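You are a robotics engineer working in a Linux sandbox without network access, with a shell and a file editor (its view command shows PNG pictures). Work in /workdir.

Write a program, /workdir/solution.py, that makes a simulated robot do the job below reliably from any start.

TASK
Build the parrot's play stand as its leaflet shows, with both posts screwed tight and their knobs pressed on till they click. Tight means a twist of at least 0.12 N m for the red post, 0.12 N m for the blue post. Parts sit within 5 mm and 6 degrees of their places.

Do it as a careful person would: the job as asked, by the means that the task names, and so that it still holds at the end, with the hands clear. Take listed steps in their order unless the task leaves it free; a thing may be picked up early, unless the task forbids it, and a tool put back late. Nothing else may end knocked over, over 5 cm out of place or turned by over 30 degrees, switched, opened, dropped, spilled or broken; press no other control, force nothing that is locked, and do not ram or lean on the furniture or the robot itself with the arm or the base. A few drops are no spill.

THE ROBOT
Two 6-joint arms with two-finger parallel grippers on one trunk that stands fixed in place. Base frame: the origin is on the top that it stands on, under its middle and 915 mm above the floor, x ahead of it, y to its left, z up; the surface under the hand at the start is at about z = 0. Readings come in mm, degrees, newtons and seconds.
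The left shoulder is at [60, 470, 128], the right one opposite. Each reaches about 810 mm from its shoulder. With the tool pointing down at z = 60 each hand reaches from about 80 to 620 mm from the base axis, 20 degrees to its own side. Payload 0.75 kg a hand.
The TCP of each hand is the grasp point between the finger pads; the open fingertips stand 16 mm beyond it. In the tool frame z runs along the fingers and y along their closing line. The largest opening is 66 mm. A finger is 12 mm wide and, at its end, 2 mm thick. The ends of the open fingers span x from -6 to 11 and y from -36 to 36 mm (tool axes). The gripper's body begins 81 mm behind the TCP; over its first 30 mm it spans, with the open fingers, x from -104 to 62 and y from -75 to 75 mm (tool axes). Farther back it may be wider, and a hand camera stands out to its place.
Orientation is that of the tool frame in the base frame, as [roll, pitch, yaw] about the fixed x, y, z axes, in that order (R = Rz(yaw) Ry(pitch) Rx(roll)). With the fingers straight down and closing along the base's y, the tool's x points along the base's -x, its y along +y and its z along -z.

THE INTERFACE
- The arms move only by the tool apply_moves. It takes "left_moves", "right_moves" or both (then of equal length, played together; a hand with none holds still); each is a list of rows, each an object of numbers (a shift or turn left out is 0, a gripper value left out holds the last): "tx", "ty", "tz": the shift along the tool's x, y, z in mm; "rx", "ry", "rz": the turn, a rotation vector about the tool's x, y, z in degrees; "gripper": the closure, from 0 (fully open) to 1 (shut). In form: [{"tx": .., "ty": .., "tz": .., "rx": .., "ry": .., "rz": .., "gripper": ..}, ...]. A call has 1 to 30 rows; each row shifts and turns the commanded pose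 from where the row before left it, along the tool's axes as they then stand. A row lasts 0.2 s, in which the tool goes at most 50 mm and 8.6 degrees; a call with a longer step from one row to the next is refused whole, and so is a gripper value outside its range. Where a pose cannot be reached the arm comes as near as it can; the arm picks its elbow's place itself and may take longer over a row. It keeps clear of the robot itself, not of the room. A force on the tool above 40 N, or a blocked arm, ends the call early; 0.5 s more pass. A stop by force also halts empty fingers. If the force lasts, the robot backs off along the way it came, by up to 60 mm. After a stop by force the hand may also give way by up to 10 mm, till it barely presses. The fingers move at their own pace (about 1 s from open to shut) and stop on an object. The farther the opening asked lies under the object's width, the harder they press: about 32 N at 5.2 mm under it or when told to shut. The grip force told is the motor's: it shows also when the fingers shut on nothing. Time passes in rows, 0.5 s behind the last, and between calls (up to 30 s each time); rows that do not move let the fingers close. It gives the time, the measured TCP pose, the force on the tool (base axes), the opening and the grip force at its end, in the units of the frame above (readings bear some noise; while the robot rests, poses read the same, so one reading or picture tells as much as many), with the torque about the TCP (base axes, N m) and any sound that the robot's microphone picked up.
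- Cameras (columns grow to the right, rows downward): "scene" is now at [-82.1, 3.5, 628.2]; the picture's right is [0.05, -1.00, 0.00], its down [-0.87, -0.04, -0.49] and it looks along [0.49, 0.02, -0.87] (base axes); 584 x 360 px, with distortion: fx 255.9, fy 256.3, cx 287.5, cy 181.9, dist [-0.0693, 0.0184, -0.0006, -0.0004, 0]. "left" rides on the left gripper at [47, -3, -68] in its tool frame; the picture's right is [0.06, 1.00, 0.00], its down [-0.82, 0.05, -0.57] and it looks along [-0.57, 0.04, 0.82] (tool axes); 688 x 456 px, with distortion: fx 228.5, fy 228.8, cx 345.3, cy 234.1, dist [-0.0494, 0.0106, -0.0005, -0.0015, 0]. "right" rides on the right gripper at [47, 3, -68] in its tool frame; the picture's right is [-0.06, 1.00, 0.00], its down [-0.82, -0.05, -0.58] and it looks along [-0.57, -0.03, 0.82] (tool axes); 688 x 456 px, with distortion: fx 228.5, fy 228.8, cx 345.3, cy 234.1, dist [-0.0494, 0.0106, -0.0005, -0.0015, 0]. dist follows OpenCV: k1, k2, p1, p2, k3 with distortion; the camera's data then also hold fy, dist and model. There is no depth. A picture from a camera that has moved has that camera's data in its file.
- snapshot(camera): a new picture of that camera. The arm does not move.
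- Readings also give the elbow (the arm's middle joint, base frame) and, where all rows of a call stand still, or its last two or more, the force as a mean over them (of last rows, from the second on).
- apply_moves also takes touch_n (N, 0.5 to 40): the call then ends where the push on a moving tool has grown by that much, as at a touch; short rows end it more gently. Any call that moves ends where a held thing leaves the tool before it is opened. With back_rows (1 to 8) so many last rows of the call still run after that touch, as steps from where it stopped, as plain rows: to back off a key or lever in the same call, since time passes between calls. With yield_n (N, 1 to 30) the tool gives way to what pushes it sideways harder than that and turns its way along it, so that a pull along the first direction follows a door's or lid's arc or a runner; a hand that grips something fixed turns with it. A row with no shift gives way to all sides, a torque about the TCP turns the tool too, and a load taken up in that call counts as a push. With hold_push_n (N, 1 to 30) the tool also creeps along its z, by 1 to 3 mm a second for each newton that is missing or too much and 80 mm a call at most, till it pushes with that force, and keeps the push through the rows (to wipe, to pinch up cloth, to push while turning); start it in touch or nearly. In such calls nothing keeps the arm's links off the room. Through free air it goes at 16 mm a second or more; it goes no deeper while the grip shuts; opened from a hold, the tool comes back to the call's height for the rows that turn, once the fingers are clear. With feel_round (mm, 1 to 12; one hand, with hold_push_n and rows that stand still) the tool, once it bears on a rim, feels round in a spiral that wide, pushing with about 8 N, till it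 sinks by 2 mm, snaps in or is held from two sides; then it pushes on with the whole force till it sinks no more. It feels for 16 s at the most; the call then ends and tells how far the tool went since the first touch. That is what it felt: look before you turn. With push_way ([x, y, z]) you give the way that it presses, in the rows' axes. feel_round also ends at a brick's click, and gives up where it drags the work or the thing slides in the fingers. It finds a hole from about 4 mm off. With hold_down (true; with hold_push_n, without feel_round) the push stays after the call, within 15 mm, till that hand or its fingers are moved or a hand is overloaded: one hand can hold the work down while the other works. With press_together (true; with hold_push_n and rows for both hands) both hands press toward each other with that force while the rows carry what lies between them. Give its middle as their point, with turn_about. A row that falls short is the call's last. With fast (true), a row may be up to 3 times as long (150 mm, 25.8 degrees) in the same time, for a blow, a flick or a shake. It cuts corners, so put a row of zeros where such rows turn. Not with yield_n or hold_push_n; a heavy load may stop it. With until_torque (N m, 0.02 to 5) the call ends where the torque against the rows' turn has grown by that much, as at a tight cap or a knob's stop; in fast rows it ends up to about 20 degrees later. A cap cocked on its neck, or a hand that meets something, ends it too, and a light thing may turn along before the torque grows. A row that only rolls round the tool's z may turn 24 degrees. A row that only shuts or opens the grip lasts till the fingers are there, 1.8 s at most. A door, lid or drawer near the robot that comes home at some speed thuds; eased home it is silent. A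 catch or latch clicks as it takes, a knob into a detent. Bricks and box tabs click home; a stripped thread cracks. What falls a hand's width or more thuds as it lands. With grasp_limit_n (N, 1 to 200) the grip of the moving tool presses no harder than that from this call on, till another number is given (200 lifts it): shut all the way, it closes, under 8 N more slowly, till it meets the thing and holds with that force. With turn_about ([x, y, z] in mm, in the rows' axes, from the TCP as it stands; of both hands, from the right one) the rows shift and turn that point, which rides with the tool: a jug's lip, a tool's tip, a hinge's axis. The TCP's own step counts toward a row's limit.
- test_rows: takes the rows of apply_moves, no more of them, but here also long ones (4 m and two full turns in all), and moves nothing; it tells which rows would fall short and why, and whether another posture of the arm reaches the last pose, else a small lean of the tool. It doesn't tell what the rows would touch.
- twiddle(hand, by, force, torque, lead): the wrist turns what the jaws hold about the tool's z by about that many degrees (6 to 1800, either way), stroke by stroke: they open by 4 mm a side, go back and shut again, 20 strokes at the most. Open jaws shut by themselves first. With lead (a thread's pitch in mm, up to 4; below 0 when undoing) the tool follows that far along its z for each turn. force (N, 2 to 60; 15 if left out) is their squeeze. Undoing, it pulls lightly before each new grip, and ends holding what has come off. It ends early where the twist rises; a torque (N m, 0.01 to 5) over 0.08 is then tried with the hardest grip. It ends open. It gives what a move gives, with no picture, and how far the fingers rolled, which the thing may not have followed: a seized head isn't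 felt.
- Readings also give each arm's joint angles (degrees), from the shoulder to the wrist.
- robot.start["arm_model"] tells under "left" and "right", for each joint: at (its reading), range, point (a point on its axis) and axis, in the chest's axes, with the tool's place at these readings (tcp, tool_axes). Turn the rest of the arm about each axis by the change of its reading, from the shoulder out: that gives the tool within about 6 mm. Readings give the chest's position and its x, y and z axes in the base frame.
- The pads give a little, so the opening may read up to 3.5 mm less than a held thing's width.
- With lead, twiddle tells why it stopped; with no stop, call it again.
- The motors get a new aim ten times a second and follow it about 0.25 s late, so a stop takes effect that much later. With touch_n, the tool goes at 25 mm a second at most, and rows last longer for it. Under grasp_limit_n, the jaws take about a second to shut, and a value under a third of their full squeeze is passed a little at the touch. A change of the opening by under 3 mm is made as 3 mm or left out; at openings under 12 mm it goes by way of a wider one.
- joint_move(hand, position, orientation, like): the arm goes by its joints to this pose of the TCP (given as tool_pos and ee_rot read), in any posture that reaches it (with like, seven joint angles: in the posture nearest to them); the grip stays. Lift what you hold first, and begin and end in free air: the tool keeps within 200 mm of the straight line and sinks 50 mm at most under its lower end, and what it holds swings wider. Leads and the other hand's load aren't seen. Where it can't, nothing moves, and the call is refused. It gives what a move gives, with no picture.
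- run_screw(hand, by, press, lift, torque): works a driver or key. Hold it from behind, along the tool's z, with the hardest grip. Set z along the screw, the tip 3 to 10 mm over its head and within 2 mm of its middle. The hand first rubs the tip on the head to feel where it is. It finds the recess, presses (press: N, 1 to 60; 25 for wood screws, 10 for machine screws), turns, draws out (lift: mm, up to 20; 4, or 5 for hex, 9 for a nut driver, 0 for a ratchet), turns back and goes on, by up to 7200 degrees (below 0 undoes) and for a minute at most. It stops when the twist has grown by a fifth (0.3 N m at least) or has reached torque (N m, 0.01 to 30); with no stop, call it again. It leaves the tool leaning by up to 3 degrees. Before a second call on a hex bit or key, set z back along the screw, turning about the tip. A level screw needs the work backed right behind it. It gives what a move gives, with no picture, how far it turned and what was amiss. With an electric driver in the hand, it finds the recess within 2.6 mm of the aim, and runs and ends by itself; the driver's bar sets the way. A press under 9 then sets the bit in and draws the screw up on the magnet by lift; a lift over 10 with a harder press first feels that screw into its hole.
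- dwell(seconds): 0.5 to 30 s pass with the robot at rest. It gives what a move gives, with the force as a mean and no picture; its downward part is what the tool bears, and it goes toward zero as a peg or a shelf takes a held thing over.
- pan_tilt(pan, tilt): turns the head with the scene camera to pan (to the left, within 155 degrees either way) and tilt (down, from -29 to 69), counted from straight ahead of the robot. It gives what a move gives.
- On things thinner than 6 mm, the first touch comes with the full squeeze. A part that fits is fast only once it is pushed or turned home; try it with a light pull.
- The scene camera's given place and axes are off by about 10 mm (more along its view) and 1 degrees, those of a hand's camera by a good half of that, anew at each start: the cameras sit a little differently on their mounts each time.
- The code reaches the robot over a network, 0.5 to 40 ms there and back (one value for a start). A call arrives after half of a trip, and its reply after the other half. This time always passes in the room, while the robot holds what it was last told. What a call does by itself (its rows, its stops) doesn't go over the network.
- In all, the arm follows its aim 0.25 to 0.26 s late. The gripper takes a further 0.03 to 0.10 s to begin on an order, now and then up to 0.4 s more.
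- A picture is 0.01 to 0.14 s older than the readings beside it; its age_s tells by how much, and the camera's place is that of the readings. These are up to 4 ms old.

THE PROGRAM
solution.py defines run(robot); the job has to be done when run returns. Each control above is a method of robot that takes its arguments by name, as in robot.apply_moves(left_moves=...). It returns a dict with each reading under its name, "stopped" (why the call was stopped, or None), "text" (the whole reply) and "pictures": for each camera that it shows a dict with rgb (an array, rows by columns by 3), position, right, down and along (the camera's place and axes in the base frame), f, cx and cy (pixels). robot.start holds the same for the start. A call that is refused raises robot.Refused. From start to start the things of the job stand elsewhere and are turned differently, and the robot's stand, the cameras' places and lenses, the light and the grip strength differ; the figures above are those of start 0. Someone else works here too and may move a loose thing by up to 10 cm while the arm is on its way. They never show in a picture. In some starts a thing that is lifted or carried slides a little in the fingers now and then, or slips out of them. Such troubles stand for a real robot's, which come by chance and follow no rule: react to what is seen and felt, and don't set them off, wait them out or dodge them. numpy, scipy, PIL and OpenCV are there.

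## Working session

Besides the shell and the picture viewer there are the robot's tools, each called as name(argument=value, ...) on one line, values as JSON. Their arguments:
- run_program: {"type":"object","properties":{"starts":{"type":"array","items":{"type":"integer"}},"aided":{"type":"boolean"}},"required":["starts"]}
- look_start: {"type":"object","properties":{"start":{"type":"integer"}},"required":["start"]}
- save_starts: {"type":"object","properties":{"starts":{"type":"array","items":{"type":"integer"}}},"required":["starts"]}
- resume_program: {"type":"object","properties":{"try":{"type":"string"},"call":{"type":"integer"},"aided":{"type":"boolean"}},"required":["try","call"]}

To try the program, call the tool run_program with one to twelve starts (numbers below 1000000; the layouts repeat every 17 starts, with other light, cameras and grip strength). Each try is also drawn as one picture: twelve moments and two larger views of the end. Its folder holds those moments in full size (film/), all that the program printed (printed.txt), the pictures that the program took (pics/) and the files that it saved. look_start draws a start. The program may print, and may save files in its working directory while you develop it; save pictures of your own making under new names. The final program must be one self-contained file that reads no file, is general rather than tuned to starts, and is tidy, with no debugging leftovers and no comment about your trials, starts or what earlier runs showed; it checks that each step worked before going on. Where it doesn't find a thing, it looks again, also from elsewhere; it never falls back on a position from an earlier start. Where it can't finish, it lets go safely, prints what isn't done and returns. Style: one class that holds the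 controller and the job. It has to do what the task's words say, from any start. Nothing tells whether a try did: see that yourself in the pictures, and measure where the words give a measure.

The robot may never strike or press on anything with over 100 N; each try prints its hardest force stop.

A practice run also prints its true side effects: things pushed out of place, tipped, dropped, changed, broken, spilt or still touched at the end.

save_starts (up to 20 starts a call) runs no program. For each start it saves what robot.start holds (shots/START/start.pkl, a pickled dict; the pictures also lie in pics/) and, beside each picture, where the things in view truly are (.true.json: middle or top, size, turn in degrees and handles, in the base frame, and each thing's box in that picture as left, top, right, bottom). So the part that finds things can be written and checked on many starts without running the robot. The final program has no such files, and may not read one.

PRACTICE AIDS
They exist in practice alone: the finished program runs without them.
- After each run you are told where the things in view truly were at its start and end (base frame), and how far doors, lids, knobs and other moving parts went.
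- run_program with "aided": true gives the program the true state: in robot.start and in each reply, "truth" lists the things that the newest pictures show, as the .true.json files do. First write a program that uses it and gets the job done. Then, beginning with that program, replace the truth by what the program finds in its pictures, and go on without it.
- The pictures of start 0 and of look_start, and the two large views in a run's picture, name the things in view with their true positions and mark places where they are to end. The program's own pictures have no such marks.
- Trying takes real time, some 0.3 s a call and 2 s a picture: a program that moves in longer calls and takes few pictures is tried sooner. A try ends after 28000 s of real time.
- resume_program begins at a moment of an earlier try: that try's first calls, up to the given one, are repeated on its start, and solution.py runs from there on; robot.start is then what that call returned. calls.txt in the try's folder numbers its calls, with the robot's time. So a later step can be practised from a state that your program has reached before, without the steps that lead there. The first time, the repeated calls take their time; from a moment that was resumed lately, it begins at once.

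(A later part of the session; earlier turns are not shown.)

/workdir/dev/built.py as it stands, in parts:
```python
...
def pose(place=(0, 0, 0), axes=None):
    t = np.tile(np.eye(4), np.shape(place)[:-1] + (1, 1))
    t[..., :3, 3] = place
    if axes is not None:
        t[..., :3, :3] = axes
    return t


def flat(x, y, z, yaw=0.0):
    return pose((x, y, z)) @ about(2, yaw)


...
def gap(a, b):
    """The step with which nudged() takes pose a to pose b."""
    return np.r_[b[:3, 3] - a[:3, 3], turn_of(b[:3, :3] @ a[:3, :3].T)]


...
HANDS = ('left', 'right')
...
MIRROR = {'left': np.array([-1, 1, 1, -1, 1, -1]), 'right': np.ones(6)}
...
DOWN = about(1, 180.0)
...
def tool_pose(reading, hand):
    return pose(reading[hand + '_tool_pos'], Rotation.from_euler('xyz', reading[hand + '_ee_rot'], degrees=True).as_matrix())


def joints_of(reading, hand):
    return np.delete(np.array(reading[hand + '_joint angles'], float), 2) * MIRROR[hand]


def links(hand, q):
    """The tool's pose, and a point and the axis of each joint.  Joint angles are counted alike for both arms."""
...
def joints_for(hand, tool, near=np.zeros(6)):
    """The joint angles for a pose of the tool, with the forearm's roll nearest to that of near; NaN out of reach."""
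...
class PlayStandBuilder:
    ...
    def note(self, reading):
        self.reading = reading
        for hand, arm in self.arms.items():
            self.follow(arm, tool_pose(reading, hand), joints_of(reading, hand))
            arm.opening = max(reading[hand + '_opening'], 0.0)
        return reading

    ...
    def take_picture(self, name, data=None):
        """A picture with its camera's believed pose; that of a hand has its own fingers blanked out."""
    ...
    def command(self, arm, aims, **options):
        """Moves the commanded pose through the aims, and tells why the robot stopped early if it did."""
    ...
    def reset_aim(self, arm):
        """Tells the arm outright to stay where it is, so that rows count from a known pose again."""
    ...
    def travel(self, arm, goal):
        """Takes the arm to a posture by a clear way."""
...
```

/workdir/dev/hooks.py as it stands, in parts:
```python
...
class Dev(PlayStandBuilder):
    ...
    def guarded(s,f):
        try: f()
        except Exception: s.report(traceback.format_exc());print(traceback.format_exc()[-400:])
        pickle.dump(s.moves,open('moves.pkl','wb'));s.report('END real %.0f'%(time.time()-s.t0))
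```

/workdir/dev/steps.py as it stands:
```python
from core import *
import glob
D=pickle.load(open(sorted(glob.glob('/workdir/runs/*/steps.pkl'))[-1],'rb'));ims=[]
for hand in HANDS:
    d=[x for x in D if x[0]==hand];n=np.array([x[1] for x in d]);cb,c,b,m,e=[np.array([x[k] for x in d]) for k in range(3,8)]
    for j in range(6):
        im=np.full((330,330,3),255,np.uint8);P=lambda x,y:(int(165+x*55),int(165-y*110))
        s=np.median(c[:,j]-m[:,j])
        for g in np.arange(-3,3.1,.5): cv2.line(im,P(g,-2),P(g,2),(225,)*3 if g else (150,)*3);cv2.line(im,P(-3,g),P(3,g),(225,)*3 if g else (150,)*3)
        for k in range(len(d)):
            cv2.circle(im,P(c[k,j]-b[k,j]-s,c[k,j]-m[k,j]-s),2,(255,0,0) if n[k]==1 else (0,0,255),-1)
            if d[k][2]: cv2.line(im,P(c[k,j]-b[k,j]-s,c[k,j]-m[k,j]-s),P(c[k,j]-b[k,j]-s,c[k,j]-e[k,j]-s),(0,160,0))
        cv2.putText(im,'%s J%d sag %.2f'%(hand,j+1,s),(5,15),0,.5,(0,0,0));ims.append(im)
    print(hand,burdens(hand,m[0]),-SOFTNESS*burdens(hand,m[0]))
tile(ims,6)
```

View /workdir/dev/c.png

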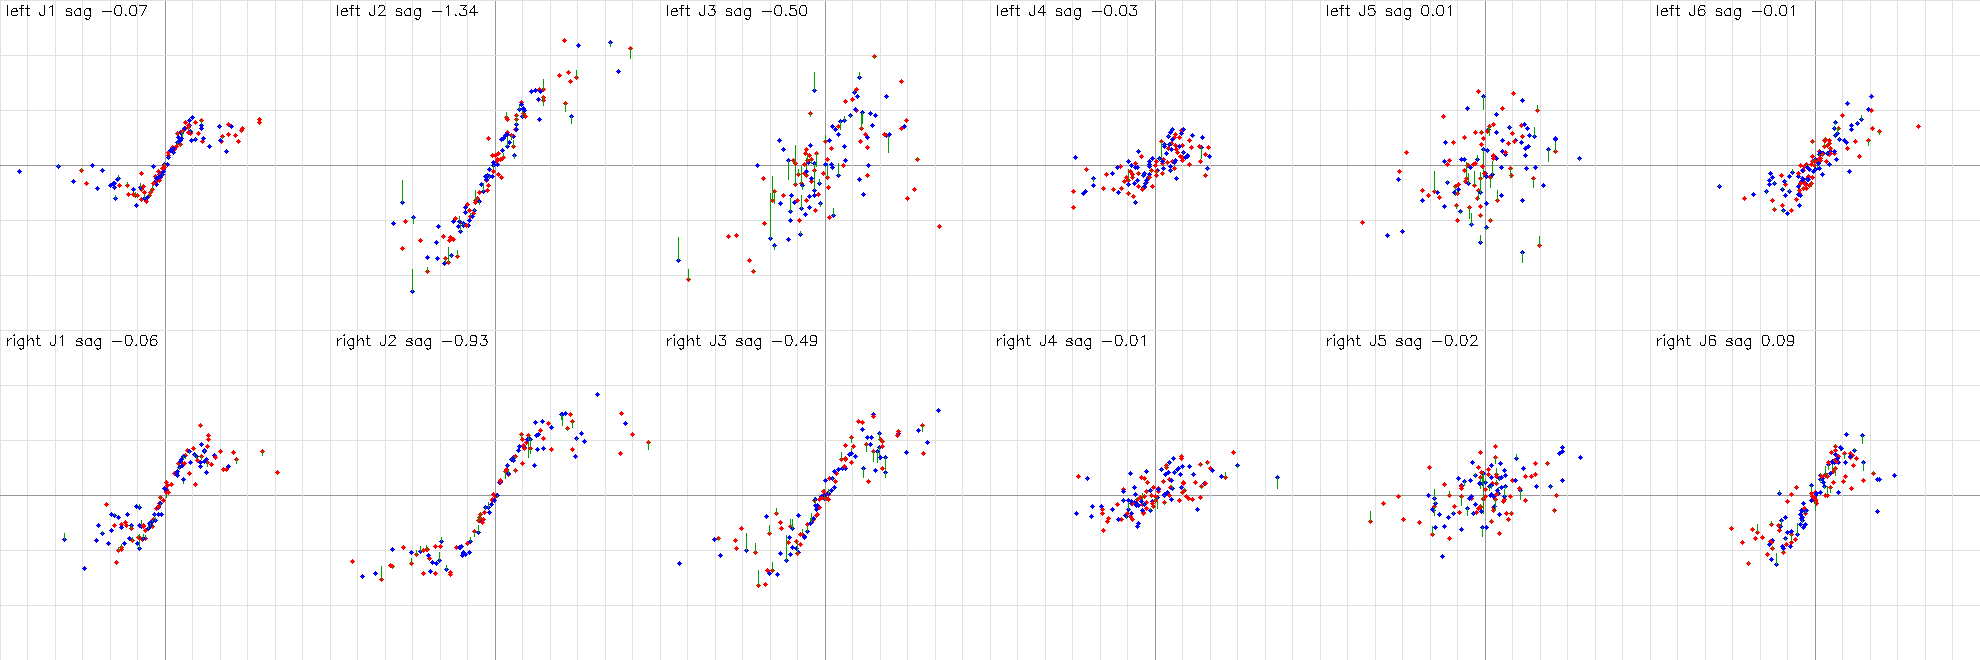

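```bash
cd /workdir/dev; cat > steps2.py <<'E'
from core import *
import glob
D=pickle.load(open(sorted(glob.glob('/workdir/runs/*/steps.pkl'))[-1],'rb'))
for hand in HANDS:
    d=[x for x in D if x[0]==hand];n=np.array([x[1] for x in d]);cb,c,b,m,e=[np.array([x[k] for x in d]) for k in range(3,8)]
    s=np.median(c-m,0);x=c-b-s;y=c-m-s;print(hand,m[0])
    print(np.corrcoef(y.T))
    for k in range(20,36): print(n[k],int(d[k][2]),'step',(c-cb)[k,[1,2,4]],'x',x[k,[1,2,4]],'moved',(m-b)[k,[1,2,4]],'y',y[k,[1,2,4]],'creep',(e-m)[k,[1,2,4]])
E
python steps2.py
```

```text
left [-58.75  35.84  45.3   -0.01  99.46  -1.05]
[[ 1.   -0.09  0.15 -0.02 -0.04 -0.01]
 [-0.09  1.   -0.25 -0.08  0.16 -0.03]
 [ 0.15 -0.25  1.    0.08 -0.61  0.15]
 [-0.02 -0.08  0.08  1.   -0.05 -0.17]
 [-0.04  0.16 -0.61 -0.05  1.   -0.13]
 [-0.01 -0.03  0.15 -0.17 -0.13  1.  ]]
1 0 step [1.01 0.51 0.28] x [0.53 0.59 0.1 ] moved [ 0.03 -0.04  0.2 ] y [ 0.5   0.63 -0.11] creep [0. 0. 0.]
3 1 step [-0.34 -0.88  1.09] x [ 0.15 -0.26  0.99] moved [ 0.09 -0.72  1.72] y [ 0.07  0.46 -0.73] creep [-0.04  0.02 -0.09]
1 0 step [ 0.16  1.   -0.93] x [ 0.26  1.44 -1.58] moved [ 0.06  1.09 -1.44] y [ 0.2   0.35 -0.13] creep [0. 0. 0.]
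3 0 step [-0.82 -0.93 -0.36] x [-0.62 -0.58 -0.5 ] moved [-0.09 -0.63  0.01] y [-0.52  0.04 -0.51] creep [0. 0. 0.]
1 1 step [ 0.76 -0.23  0.65] x [ 0.23 -0.18  0.14] moved [ 0.06 -0.19  0.23] y [ 0.17  0.01 -0.09] creep [-0.08  0.1  -0.12]
3 0 step [ 0.13  1.48 -0.33] x [ 0.37  1.39 -0.3 ] moved [ 0.05  1.06 -0.3 ] y [ 0.32  0.33 -0.  ] creep [0. 0. 0.]
1 0 step [-0.28 -0.13  0.03] x [0.04 0.2  0.03] moved [ 0.04 -0.12  0.38] y [ 0.01  0.32 -0.35] creep [0. 0. 0.]
3 1 step [-1.24  0.57  0.27] x [-1.23  0.89 -0.08] moved [-0.26 -0.09  0.38] y [-0.97  0.99 -0.46] creep [-0.03  0.02  0.01]
1 0 step [ 3.19 -0.11 -0.67] x [ 2.25  0.86 -1.14] moved [ 1.4   0.5  -0.82] y [ 0.85  0.36 -0.32] creep [0. 0. 0.]
3 0 step [-2.2   0.21 -0.81] x [-1.35  0.57 -1.14] moved [-0.66  0.07 -0.91] y [-0.69  0.49 -0.23] creep [0. 0. 0.]
1 1 step [ 0.67 -0.69  0.92] x [-0.02 -0.19  0.68] moved [-0.01 -0.87  1.48] y [-0.01  0.68 -0.79] creep [ 0.07 -0.16  0.09]
3 0 step [ 0.04 -0.72 -0.66] x [-0.03  0.11 -1.55] moved [ 0.02 -0.04 -1.49] y [-0.06  0.15 -0.06] creep [0. 0. 0.]
1 0 step [-0.61  0.97  0.79] x [-0.66  1.13  0.73] moved [-0.11  0.86  0.64] y [-0.56  0.27  0.08] creep [0. 0. 0.]
3 1 step [-0.29 -0.51  0.14] x [-0.84 -0.24  0.23] moved [ 0.04 -0.29  0.55] y [-0.89  0.05 -0.32] creep [-0.14  0.03 -0.09]
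1 0 step [ 0.27  0.12 -0.26] x [-0.48  0.14 -0.49] moved [ 0.08 -0.21 -0.27] y [-0.55  0.35 -0.22] creep [0. 0. 0.]
3 0 step [-0.28  0.3   0.05] x [-0.83  0.65 -0.17] moved [-0.15  0.44 -0.18] y [-0.68  0.21  0.01] creep [0. 0. 0.]
right [59.96 10.88 92.65  0.19 76.95  9.61]
[[ 1.    0.05 -0.11 -0.14 -0.02 -0.  ]
 [ 0.05  1.   -0.12 -0.19  0.17  0.03]
 [-0.11 -0.12  1.   -0.01 -0.06  0.14]
 [-0.14 -0.19 -0.01  1.   -0.15 -0.16]
 [-0.02  0.17 -0.06 -0.15  1.    0.1 ]
 [-0.    0.03  0.14 -0.16  0.1   1.  ]]
1 0 step [ 2.56 -0.28 -0.08] x [ 1.86  0.17 -0.48] moved [ 0.95  0.1  -0.63] y [0.91 0.07 0.15] creep [0. 0. 0.]
3 1 step [-2.43  0.68  0.  ] x [-1.51  0.75  0.16] moved [-0.89  0.29  0.27] y [-0.62  0.46 -0.11] creep [-0.04  0.06 -0.02]
1 0 step [0.01 1.47 1.03] x [-0.57  1.87  0.94] moved [-0.05  1.39  0.86] y [-0.52  0.47  0.08] creep [0. 0. 0.]
3 0 step [ 0.49 -2.09 -1.27] x [-0.03 -1.61 -1.2 ] moved [-0.03 -1.13 -0.95] y [ 0.   -0.49 -0.25] creep [0. 0. 0.]
1 1 step [0.09 0.48 0.5 ] x [ 0.09 -0.01  0.26] moved [-0.03  0.02  0.11] y [ 0.12 -0.03  0.15] creep [-0.02  0.01  0.01]
3 0 step [0.4  0.08 0.22] x [0.54 0.04 0.36] moved [0.12 0.02 0.41] y [ 0.42  0.02 -0.04] creep [0. 0. 0.]
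1 0 step [-2.84 -1.08 -0.73] x [-2.41 -1.06 -0.78] moved [-1.67 -0.87 -0.21] y [-0.74 -0.2  -0.56] creep [0. 0. 0.]
3 1 step [3.54 0.18 0.14] x [ 2.8  -0.01 -0.43] moved [ 2.32 -0.02 -0.41] y [ 0.48  0.   -0.01] creep [ 0.06 -0.05  0.08]
1 0 step [-1.93  1.44  0.22] x [-1.51  1.49  0.12] moved [-0.99  1.1  -0.03] y [-0.52  0.39  0.15] creep [0. 0. 0.]
3 0 step [-0.56 -0.2  -0.71] x [-1.08  0.19 -0.56] moved [-0.61  0.06 -0.45] y [-0.47  0.12 -0.11] creep [0. 0. 0.]
1 1 step [ 1.69 -0.44  0.18] x [ 1.22 -0.32  0.08] moved [ 0.49  0.01 -0.  ] y [ 0.74 -0.33  0.08] creep [ 0.11 -0.05  0.04]
3 0 step [-0.13  0.9   0.35] x [0.5  0.62 0.39] moved [ 0.21 -0.05  0.55] y [ 0.29  0.67 -0.17] creep [0. 0. 0.]
1 0 step [ 0.43 -0.81  0.09] x [ 0.72 -0.14 -0.07] moved [ 0.45 -0.05  0.08] y [ 0.27 -0.1  -0.15] creep [0. 0. 0.]
3 1 step [-1.52 -0.31  0.13] x [-1.25 -0.4  -0.02] moved [-0.75 -0.04  0.01] y [-0.5  -0.36 -0.03] creep [-0.04 -0.04  0.1 ]
1 0 step [ 0.79  0.26 -0.29] x [ 0.33 -0.06 -0.42] moved [-0.01 -0.04 -0.5 ] y [ 0.34 -0.02  0.08] creep [0. 0. 0.]
3 0 step [ 0.24 -0.5  -0.07] x [ 0.58 -0.52  0.02] moved [ 0.1  -0.1   0.03] y [ 0.48 -0.42 -0.01] creep [0. 0. 0.]
```

```bash
cd /workdir/dev; python - <<'E'
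from core import *
for k in range(0,17,2):
    s=pickle.load(open(f'/workdir/shots/{k}/start.pkl','rb'))
    for h in HANDS:
        q=joints_of(s,h);T=tool_pose(s,h)
        if k==0: print(s[h+'_tool_pos'],s[h+'_ee_rot'],s[h+'_joint angles'])
        print(k,h,q,joints_for(h,T,q)-q,gap(links(h,q)[0],T))
E
ls ../runs/*/ | grep pkl; grep -n "log\|pickle" lib.py | head
```

```text
[287.4, 17.3, 237.2] [178.9, -0.6, 179.5] [63.3, 38.0, 0.0, 30.6, 0.1, 112.7, 62.8]
0 left [-63.3  38.   30.6  -0.1 112.7 -62.8] [-0.02 -0.12  0.17  0.07 -0.1  -0.02] [-0.01  0.17  0.22 -0.01 -0.08  0.03]
[285.7, -306.2, 323.5] [-179.4, -0.8, -179.9] [36.0, -12.0, 0.0, 84.6, 0.0, 108.3, 35.9]
0 right [ 36.  -12.   84.6   0.  108.3  35.9] [-0.02 -0.05  0.08 -0.02  0.07 -0.03] [-0.38 -0.45 -0.15 -0.07  0.07  0.  ]
2 left [  0.3 -19.8  94.1  -0.1 106.7   0.3] [ 0.02 -0.01  0.03  0.   -0.02 -0.01] [-0.05  0.08 -0.1   0.    0.    0.03]
2 right [ 18.7 -12.   85.8   0.  107.2  18.6] [ 0.03 -0.12  0.07 -0.1   0.03  0.  ] [-0.58 -0.36  0.25 -0.08 -0.05  0.  ]
4 left [ -0.3 -19.   91.    0.1 109.   -0.3] [-0.06 -0.16  0.12 -0.   -0.06 -0.03] [-0.59 -0.27  0.08 -0.   -0.1  -0.03]
4 right [ 36.5  -8.1  77.5  -0.1 111.6  36.2] [ 0.03 -0.12  0.1  -0.06  0.    0.07] [-0.5  -0.39  0.16 -0.03 -0.05 -0.06]
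6 left [-63.2  37.4  31.9  -0.  112.1 -62.8] [-0.05 -0.18  0.11  0.01  0.01 -0.04] [-0.57  0.31  1.02 -0.05 -0.04 -0.01]
6 right [ 25.1  -5.3  80.    0.  106.4  24.8] [-0.07 -0.09  0.01  0.06  0.05  0.04] [-0.37 -0.41  0.44  0.06  0.   -0.1 ]
8 left [  0.3  -2.7  81.8  -0.  101.9   0.2] [-0.03  0.   -0.01  0.    0.01 -0.03] [ 0.01 -0.16  0.05  0.    0.   -0.  ]
8 right [ 36.8  -8.2  86.5   0.  102.8  36.6] [ 0.07 -0.17  0.09 -0.08  0.04  0.15] [-0.74 -0.42  0.44 -0.04 -0.08 -0.09]
10 left [-63.8  46.7  14.1  -0.1 120.8 -63.3] [-0.03 -0.65  1.19  0.05 -0.66 -0.05] [-0.15  0.01  0.49 -0.09 -0.1   0.04]
10 right [ 35.9 -10.4  76.8   0.  114.6  35.8] [ 0.02 -0.07 -0.02 -0.02  0.1   0.01] [-0.5  -0.3   0.46 -0.01 -0.01  0.  ]
12 left [-63.7  46.   15.5  -0.  119.9 -63.3] [-0.05 -0.29  0.45  0.   -0.22 -0.05] [-0.53  0.    0.56 -0.05 -0.03 -0.01]
12 right [ 36.9  -5.6  75.3   0.  111.3  36.7] [ 0.   -0.07  0.02 -0.09  0.11  0.06] [-0.35 -0.62  0.27 -0.1  -0.   -0.09]
14 left [-0.2 -3.9 93.4  0.1 91.6 -0.2] [-0.04 -0.08  0.04 -0.    0.04 -0.04] [-0.4  -0.28  0.26 -0.    0.   -0.  ]
14 right [ 23.5 -12.9 101.7   0.   92.3  23.3] [ 0.05 -0.13  0.04 -0.1   0.02  0.14] [-0.35 -0.28  0.46 -0.06 -0.11 -0.1 ]
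16 left [-63.6  41.1  24.9  -0.1 115.4 -63.1] [ 0.01 -0.01 -0.06  0.11  0.02  0.02] [ 0.41  0.19  0.39 -0.01 -0.11  0.03]
16 right [ 13.1  -4.5  85.   -0.1 100.7  13. ] [ 0.04 -0.02 -0.03  0.06 -0.01  0.02] [-0.02  0.4   0.26  0.07 -0.05  0.02]
log.pkl
log.pkl
log.pkl
log.pkl
log.pkl
log.pkl
log.pkl
grip.pkl
moves.pkl
grip.pkl
moves.pkl
moves.pkl
moves.pkl
moves.pkl
steps.pkl
1:import numpy as np, time, os, sys, pickle
12:        s.robot = robot; s.r = robot.start; s.log=[]
17:        s.log.append(dict(what=what, r=r, cmd=dict(s.cmd), **kw))
19:        pickle.dump(s.log, open('log.pkl','wb'))
41:        print(len(s.log)-1,h,'cmd',p,'err',np.array(r[h+'_tool_pos'])-p,e,'F',r[h+'_contact_force'],'q',r[h+'_joint angles'],'open',r[h+'_opening'],r['stopped'])
47:        s.log.append(dict(what='snap', r=r, cam=c, last={k:v for k,v in last.items() if k!='pictures'}, cmd=dict(s.cmd)))
```

```bash
cd /workdir; cat > solution.py <<'E'
import sys; sys.path.insert(0,'/workdir/dev')
from hooks import *
def run(robot):
    B=Dev(robot);rng=np.random.default_rng(1);D=[]
    def job():
        hand='left';a=B.arms[hand];q0=joints_for(hand,flat(330,25,185,-58)@DOWN);B.surveying=False
        B.travel(a,joints_for(hand,flat(300,25,220,-58)@DOWN));B.travel(a,q0);B.reset_aim(a)
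        c0=cb=joints_for(hand,a.aim)
        for mode in HANDS:
            for k in range(80):
                c=c0+rng.normal(size=6)*rng.choice([.3,.6,1.0])*[.7,1.1,1,.6,.7,.6];before=joints_of(B.reading,hand)
                n=1+k%2*2;t=B.reading['clock']
                if mode=='left': B.command(a,links(hand,np.vstack([np.linspace(cb,c,n+1)[1:],c]))[0])
                else:
                    T=links(hand,c)[0]
                    B.note(B.robot.joint_move(hand=hand,position=T[:3,3].tolist(),orientation=Rotation.from_matrix(T[:3,:3]).as_euler('xyz',degrees=True).tolist(),like=np.insert(c*MIRROR[hand],2,0).tolist()))
                mid=joints_of(B.reading,hand);extra=[a.q.copy(),B.reading['clock']-t]
                if k%4==0:
                    B.take_picture(hand);extra.append(a.q.copy());B.note(B.robot.dwell(seconds=1.5))
                D.append((mode,n,k%4==0,cb,c,before,mid,joints_of(B.reading,hand),extra));cb=c
        pickle.dump(D,open('steps.pkl','wb'))
    B.guarded(job)
E
cat >> dev/steps.py <<'E'
d=[x for x in D if x[2]]
print('pose-joint',np.std([x[8][0]-x[6] for x in D],0),'cam-joint',np.std([x[8][2]-x[6] for x in d],0),'time',[round(x[8][1],2) for x in D[-8:]])
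E
```

```text
(no output)
```

run_program(starts=[1], aided=true)

```text
start 1: the program ran to its end; ended at 239 s after 244 calls; force stops 0; side effects: none; picture: runs/015_start1/film.png
truly, at the start (base frame, mm): play stand base middle [267.0, -90.0, 18.0], turned -90.0 degrees; ladder side middle [362.0, -366.0, 72.0], turned 8.0 degrees; ladder side middle [421.0, -357.0, 72.0], turned 8.0 degrees; ladder rung middle [255.0, -327.0, 12.0], turned -82.0 degrees; ladder rung middle [264.0, -387.0, 12.0], turned -82.0 degrees; ladder rung middle [273.0, -446.0, 12.0], turned -82.0 degrees; ladder rung middle [281.0, -505.0, 12.0], turned -82.0 degrees; treat cup middle [181.0, 324.0, 22.0], turned -91.0 degrees; treat cup middle [179.0, 234.0, 22.0], turned -91.0 degrees; yellow chew ring middle [419.0, -479.0, 13.0], turned -82.0 degrees; green chew ring middle [262.0, 197.0, 13.0], turned -91.0 degrees; perch middle [265.0, 135.0, 14.0], turned -1.0 degrees; red post middle [354.0, 320.0, 111.0], turned -91.0 degrees; red knob middle [267.0, 332.0, 18.0], turned -91.0 degrees; blue post middle [353.0, 245.0, 111.0], turned -91.0 degrees; blue knob middle [265.0, 270.0, 18.0], turned -91.0 degrees
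truly, at the end (base frame, mm): play stand base middle [267.0, -90.0, 18.0], turned -90.0 degrees; ladder side middle [362.0, -366.0, 72.0], turned 8.0 degrees; ladder side middle [421.0, -357.0, 72.0], turned 8.0 degrees; ladder rung middle [255.0, -327.0, 12.0], turned -82.0 degrees; ladder rung middle [264.0, -387.0, 12.0], turned -82.0 degrees; ladder rung middle [273.0, -446.0, 12.0], turned -82.0 degrees; ladder rung middle [281.0, -505.0, 12.0], turned -82.0 degrees; treat cup middle [181.0, 324.0, 22.0], turned -91.0 degrees; treat cup middle [179.0, 234.0, 22.0], turned -91.0 degrees; yellow chew ring middle [419.0, -479.0, 13.0], turned -82.0 degrees; green chew ring middle [262.0, 197.0, 13.0], turned -91.0 degrees; perch middle [265.0, 135.0, 14.0], turned -1.0 degrees; red post middle [354.0, 320.0, 111.0], turned -91.0 degrees; red knob middle [267.0, 332.0, 18.0], turned -91.0 degrees; blue post middle [353.0, 245.0, 111.0], turned -91.0 degrees; blue knob middle [265.0, 270.0, 18.0], turned -91.0 degrees
```

```bash
cd /workdir/dev; python steps.py
```

```text
left [ 0.    8.47  3.86  0.    0.09 -0.  ] [-0.   -1.31 -0.5  -0.   -0.03  0.  ]
right [ 0.    8.47  3.86 -0.    0.09  0.  ] [-0.   -1.31 -0.5   0.   -0.03 -0.  ]
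pose-joint [0.03 0.06 0.1  0.03 0.07 0.04] cam-joint [0.03 0.04 0.06 0.03 0.04 0.03] time [0.8, 0.7, 0.8, 0.7, 0.7, 0.8, 0.7, 0.7]
```

View /workdir/dev/c.png

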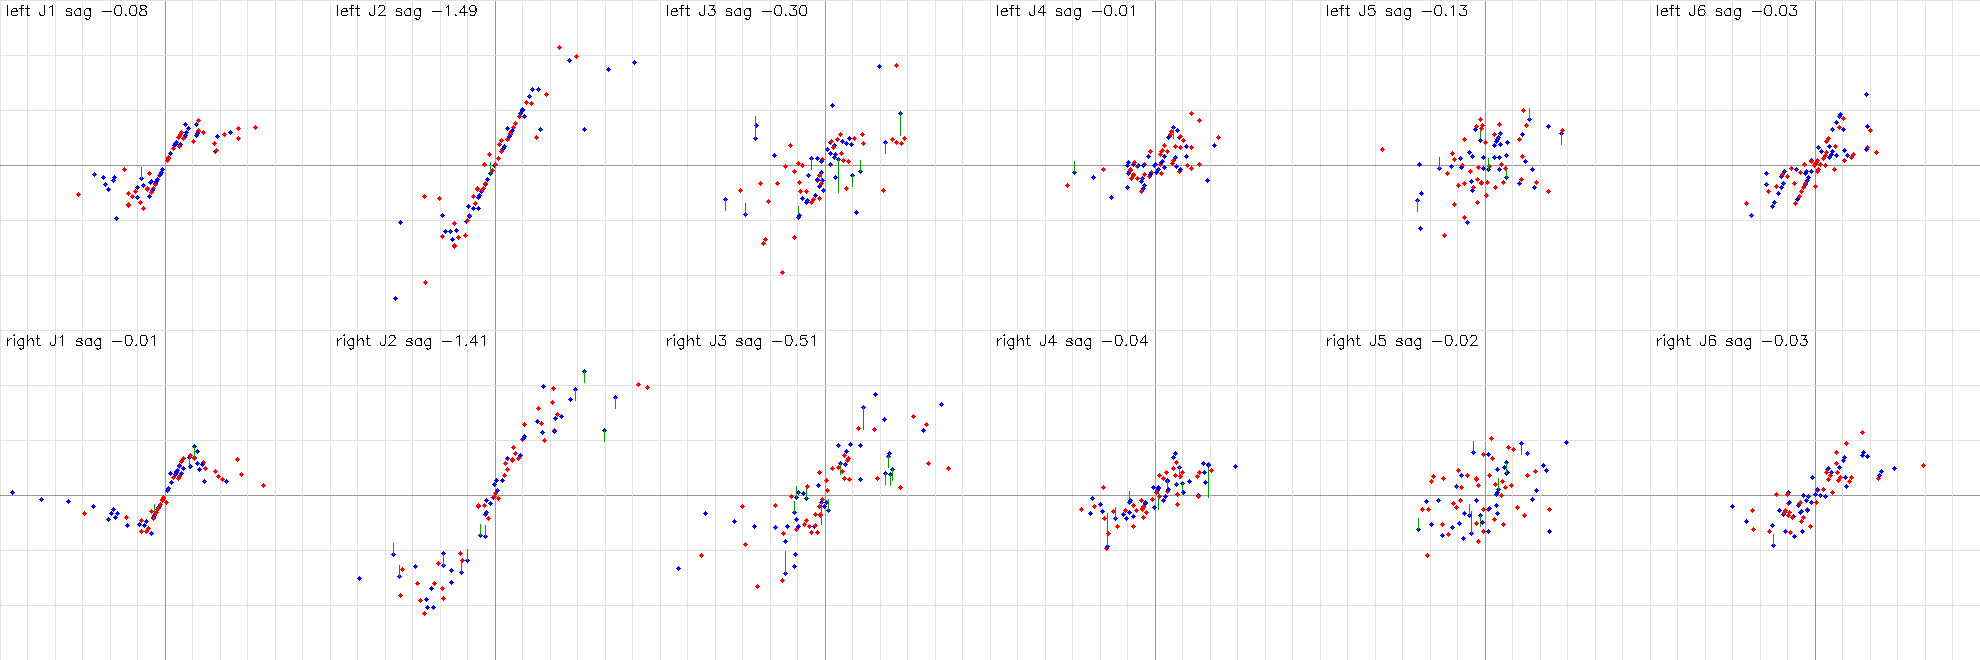

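```bash
cd /workdir/dev; cat > steps2.py <<'E'
from core import *
import glob
for f in ('015','014'):
  D=pickle.load(open('/workdir/runs/%s_start1/steps.pkl'%f,'rb'))
  for hand in HANDS:
    d=[x for x in D if x[0]==hand];n=np.array([x[1] for x in d]);cb,c,b,m,e=[np.array([x[k] for x in d]) for k in range(3,8)]
    s=np.mean(c-m,0);x=c-b-s;y=c-m-s;print(f,hand,m[0],'sd',y.std(0))
    F=np.array([.25,.8,.5,.12,.15,.25])
    for j in (1,2,3,4,5):
        A=np.c_[np.clip(x[:,j],-F[j],F[j]),x,c-c.mean(0),np.ones(len(x))];w=np.linalg.lstsq(A,y[:,j],rcond=None)[0];print(j+1,w[:1],w[1:7],w[7:13],'res %.3f'%(y[:,j]-A@w).std())
D=pickle.load(open('/workdir/runs/015_start1/steps.pkl','rb'))
for x in D[100:125]: print(x[4][[1,2,4]],x[6][[1,2,4]],(x[4]-x[6])[[1,2,4]],(x[7]-x[6])[[1,2,4]])
E
python steps2.py
```

```text
015 left [-58.7  36.   44.3  -0.2  99.6  -0.8] sd [0.23 0.49 0.31 0.15 0.24 0.21]
2 [0.65] [ 0.09  0.23 -0.05 -0.    0.06 -0.1 ] [-0.   -0.05  0.02  0.03  0.09  0.06] res 0.121
3 [0.19] [-0.12  0.02  0.22 -0.03 -0.05 -0.1 ] [ 0.08 -0.13 -0.06 -0.03 -0.13  0.16] res 0.227
4 [0.68] [-0.01 -0.01  0.03  0.06  0.02  0.07] [-0.01 -0.01 -0.01 -0.02 -0.06 -0.06] res 0.109
5 [0.31] [-0.04 -0.01 -0.04  0.04  0.05  0.16] [ 0.02  0.15  0.04 -0.06  0.16 -0.19] res 0.195
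6 [0.5] [ 0.02 -0.02 -0.03  0.   -0.08  0.2 ] [-0.09 -0.04  0.01  0.07  0.13 -0.03] res 0.103
015 right [-58.8  36.1  44.1   0.1 100.   -1. ] sd [0.21 0.63 0.38 0.18 0.25 0.22]
2 [0.89] [ 0.08  0.07 -0.01 -0.03 -0.   -0.  ] [-0.08  0.   -0.04  0.02 -0.03 -0.03] res 0.115
3 [0.66] [-0.1  -0.08  0.07 -0.02 -0.05  0.02] [ 0.02  0.04  0.02  0.09 -0.05  0.03] res 0.182
4 [0.96] [ 0.02  0.01 -0.02  0.07 -0.02  0.04] [-0.05  0.05 -0.    0.03  0.05 -0.  ] res 0.092
5 [0.29] [ 0.07  0.02  0.06 -0.1   0.18  0.01] [-0.05 -0.   -0.09  0.02 -0.06  0.01] res 0.212
6 [0.71] [ 0.02 -0.03 -0.03 -0.03  0.05  0.11] [-0.08 -0.    0.03 -0.01 -0.11 -0.07] res 0.095
014 left [-58.75  35.84  45.3   -0.01  99.46  -1.05] sd [0.23 0.53 0.42 0.16 0.31 0.23]
2 [0.74] [ 0.02  0.16 -0.03 -0.03  0.06  0.  ] [ 0.07 -0.02 -0.05  0.02 -0.05 -0.05] res 0.114
3 [0.35] [-0.05 -0.17  0.21 -0.02 -0.1  -0.09] [-0.06  0.14 -0.05  0.06 -0.05  0.14] res 0.279
4 [0.85] [-0.02  0.01 -0.    0.05  0.04  0.02] [ 0.01 -0.    0.02 -0.01 -0.02 -0.04] res 0.103
5 [0.31] [ 0.01  0.11 -0.02  0.02  0.09  0.  ] [ 0.08 -0.12  0.04 -0.06  0.05 -0.09] res 0.274
6 [0.62] [-0.02 -0.06  0.03 -0.   -0.    0.1 ] [-0.    0.04 -0.03  0.   -0.04  0.06] res 0.103
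014 right [59.96 10.88 92.65  0.19 76.95  9.61] sd [0.31 0.49 0.41 0.16 0.19 0.3 ]
2 [0.82] [ 0.01 -0.04 -0.01  0.04  0.07  0.02] [-0.05  0.01 -0.01 -0.07 -0.04 -0.01] res 0.089
3 [0.78] [ 0.02 -0.01  0.11  0.   -0.03 -0.1 ] [-0.01 -0.01 -0.04  0.02  0.    0.13] res 0.118
4 [0.6] [ 0.01 -0.03 -0.    0.08  0.02 -0.  ] [-0.01  0.02 -0.01 -0.03 -0.01  0.02] res 0.115
5 [0.02] [-0.01  0.04  0.02 -0.05  0.17  0.09] [-0.01 -0.02 -0.01  0.05 -0.07 -0.11] res 0.158
6 [1.] [ 0.01  0.01  0.02 -0.04 -0.03  0.16] [-0.01 -0.01 -0.04  0.01  0.08 -0.12] res 0.126
[33.89 42.97 98.88] [35.2 44.2 98.9] [-1.31 -1.23 -0.02] [ 0.  -0.2  0. ]
[34.88 43.39 98.72] [35.7 43.7 99. ] [-0.82 -0.31 -0.28] [0. 0. 0.]
[33.17 44.1  99.21] [35.6 43.7 99.4] [-2.43  0.4  -0.19] [0. 0. 0.]
[35.09 43.62 99.71] [ 36.  44. 100.] [-0.91 -0.38 -0.29] [0. 0. 0.]
[35.12 43.52 98.77] [36.  44.1 99.1] [-0.88 -0.58 -0.33] [ 0.   0.  -0.1]
[34.83 45.48 98.83] [36.  45.7 98.7] [-1.17 -0.22  0.13] [0. 0. 0.]
[33.37 45.08 99.85] [ 35.8  45.5 100.2] [-2.43 -0.42 -0.35] [0. 0. 0.]
[34.09 43.53 99.05] [35.6 44.5 99.2] [-1.51 -0.97 -0.15] [0. 0. 0.]
[32.35 43.51 98.76] [34.3 44.  98.6] [-1.95 -0.49  0.16] [-0.1  0.   0. ]
[33.34 45.73 99.36] [34.1 46.  99.2] [-0.76 -0.27  0.16] [0. 0. 0.]
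[33.79 44.2  99.39] [34.5 45.  99.5] [-0.71 -0.8  -0.11] [0. 0. 0.]
[35.69 43.25 98.73] [36.1 44.6 98.6] [-0.41 -1.35  0.13] [0. 0. 0.]
[35.56 45.32 99.36] [36.4 45.6 99. ] [-0.84 -0.28  0.36] [0.  0.1 0. ]
[34.84 42.94 97.95] [36.3 44.  98.1] [-1.46 -1.06 -0.15] [0. 0. 0.]
[33.96 42.96 99.56] [35.9 43.7 99.1] [-1.94 -0.74  0.46] [0. 0. 0.]
[34.3  43.33 99.67] [35.8 43.6 99.8] [-1.5  -0.27 -0.13] [0. 0. 0.]
[34.13 44.23 99.26] [35.9 44.4 99.2] [-1.77 -0.17  0.06] [-0.1  0.1  0. ]
[34.72 43.2  99.7 ] [35.8 44.5 99.3] [-1.08 -1.3   0.4 ] [0. 0. 0.]
[34.21 43.5  99.36] [35.8 44.3 99.5] [-1.59 -0.8  -0.14] [0. 0. 0.]
[33.37 43.82 99.05] [35.4 44.2 99. ] [-2.03 -0.38  0.05] [0. 0. 0.]
[36.18 43.74 98.69] [36.7 44.4 98.9] [-0.52 -0.66 -0.21] [ 0.1 -0.1 -0.1]
[34.44 45.63 98.98] [36.7 45.5 98.9] [-2.26  0.13  0.08] [0. 0. 0.]
[36.5  43.35 97.92] [37.2 44.1 98.2] [-0.7  -0.75 -0.28] [0. 0. 0.]
[34.51 43.26 99.35] [37.  43.7 99.5] [-2.49 -0.44 -0.15] [0. 0. 0.]
[33.85 44.36 98.63] [36.  44.5 98.7] [-2.15 -0.14 -0.07] [-0.1  0.   0. ]
```

```bash
cd /workdir/dev; cat > steps2.py <<'E'
from core import *
from scipy.optimize import least_squares
for f in ('015','014'):
  D=pickle.load(open('/workdir/runs/%s_start1/steps.pkl'%f,'rb'))
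  for hand in HANDS:
    d=[x for x in D if x[0]==hand];n=np.array([x[1] for x in d]);cb,c,b,m,e=[np.array([x[k] for x in d]) for k in range(3,8)]
    h=hand if f=='014' else 'left'
    def model(p):
        x=c-b-p[:6];return c-p[:6]-np.clip(x,-p[6:12],p[6:12])*1.0
    p=least_squares(lambda p:(model(p)-m).ravel(),np.r_[np.mean(c-m,0),.25,.8,.5,.12,.15,.25]).x
    G=np.array([gap(a,b_) for a,b_ in zip(links(h,model(p))[0],links(h,m)[0])]);r=m-model(p)
    T=np.array([gap(a@pose(165*Z),b_@pose(165*Z)) for a,b_ in zip(links(h,model(p))[0],links(h,m)[0])])
    print(f,hand,'F',p[6:],'res',r.std(0),'cart',G.std(0),'tip',T.std(0)[:3])
    print('   autocorr',np.array([np.corrcoef(r[1:,j],r[:-1,j])[0,1] for j in range(6)]),np.array([np.corrcoef(r[2:,j],r[:-2,j])[0,1] for j in range(6)]),'c35 %.2f'%np.corrcoef(r[:,2],r[:,4])[0,1])
E
python steps2.py
```

```text
015 left F [0.25 0.7  0.2  0.11 0.11 0.21] res [0.07 0.15 0.25 0.11 0.23 0.12] cart [0.56 0.7  1.44 0.2  0.15 0.13] tip [0.82 1.13 1.44]
   autocorr [ 0.19 -0.1  -0.   -0.11 -0.01 -0.12] [ 0.03  0.08 -0.02 -0.18 -0.04  0.27] c35 -0.64
015 right F [0.23 0.8  0.38 0.16 0.1  0.21] res [0.08 0.13 0.21 0.11 0.23 0.11] cart [0.66 0.67 1.39 0.24 0.18 0.13] tip [1.   1.23 1.4 ]
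   autocorr [-0.44 -0.02 -0.08 -0.18 -0.11  0.04] [ 0.13  0.01 -0.06  0.09 -0.04 -0.01] c35 -0.51
014 left F [0.25 0.73 0.36 0.13 0.13 0.24] res [0.07 0.14 0.33 0.11 0.29 0.12] cart [0.61 0.71 1.56 0.2  0.16 0.13] tip [0.89 1.19 1.56]
   autocorr [ 0.07 -0.13  0.21 -0.16  0.16 -0.11] [ 0.15 -0.01  0.06  0.07  0.04  0.05] c35 -0.76
014 right F [0.34 0.57 0.47 0.11 0.07 0.32] res [0.1  0.1  0.13 0.12 0.18 0.13] cart [0.65 0.58 0.83 0.19 0.13 0.12] tip [0.88 1.02 0.83]
   autocorr [-0.02 -0.1   0.22 -0.07  0.1   0.01] [-0.03 -0.01  0.01  0.03  0.02 -0.05] c35 -0.55
```

```bash
cd /workdir/dev; cat > steps3.py <<'E'
from core import *
D=pickle.load(open('/workdir/runs/015_start1/steps.pkl','rb'))
cb,c,b,m,e=[np.array([x[k] for x in D]) for k in range(3,8)];pn=np.array([x[8][0] for x in D])-m
s=np.mean(c-m,0);F=np.array([.25,.75,.35,.12,.08,.22]);r=m-(c-s-np.clip(c-b-s,-F,F))
for j in range(6): print(j+1,['%.2f'%np.corrcoef(r[2:,j],v[:,j])[0,1] for v in (pn[2:],pn[1:-1],pn[:-2])], 'creep sd %.3f'%np.std([(x[7]-x[6])[j] for x in D if x[2]]))
print(np.sort(r[:,4]).round(2)[::5])
print(np.sort(r[:,3]).round(2)[::5])
# quantisation of joint readings
for j in range(6):
    best=max((abs(np.exp(2j*np.pi*m[:,j]/p).mean()),p) for p in np.arange(.12,.8,.001));print(j+1,best)
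E
python steps3.py
```

```text
1 ['-0.20', '0.02', '-0.03'] creep sd 0.032
2 ['-0.09', '0.03', '-0.03'] creep sd 0.054
3 ['0.00', '-0.02', '-0.10'] creep sd 0.105
4 ['-0.13', '0.01', '-0.10'] creep sd 0.086
5 ['-0.06', '-0.08', '-0.09'] creep sd 0.065
6 ['-0.13', '0.07', '-0.04'] creep sd 0.016
[-0.51 -0.4  -0.35 -0.34 -0.28 -0.25 -0.22 -0.2  -0.18 -0.15 -0.13 -0.1  -0.08 -0.07 -0.05 -0.02  0.    0.01  0.05  0.07  0.1   0.13  0.14  0.15  0.18  0.19  0.21  0.25
  0.3   0.3   0.35  0.43]
[-0.35 -0.19 -0.16 -0.14 -0.12 -0.11 -0.1  -0.09 -0.06 -0.05 -0.05 -0.04 -0.02 -0.01  0.    0.    0.    0.    0.02  0.03  0.04  0.05  0.06  0.08  0.09  0.1   0.11  0.13
  0.13  0.16  0.18  0.24]
1 (np.float64(0.25807454599937824), np.float64(0.7990000000000006))
2 (np.float64(0.215825998357185), np.float64(0.39100000000000024))
3 (np.float64(0.1382991129876607), np.float64(0.6320000000000005))
4 (np.float64(0.14053499295825939), np.float64(0.7990000000000006))
5 (np.float64(0.12577856190496298), np.float64(0.21700000000000008))
6 (np.float64(0.13262604123195015), np.float64(0.4760000000000003))
```

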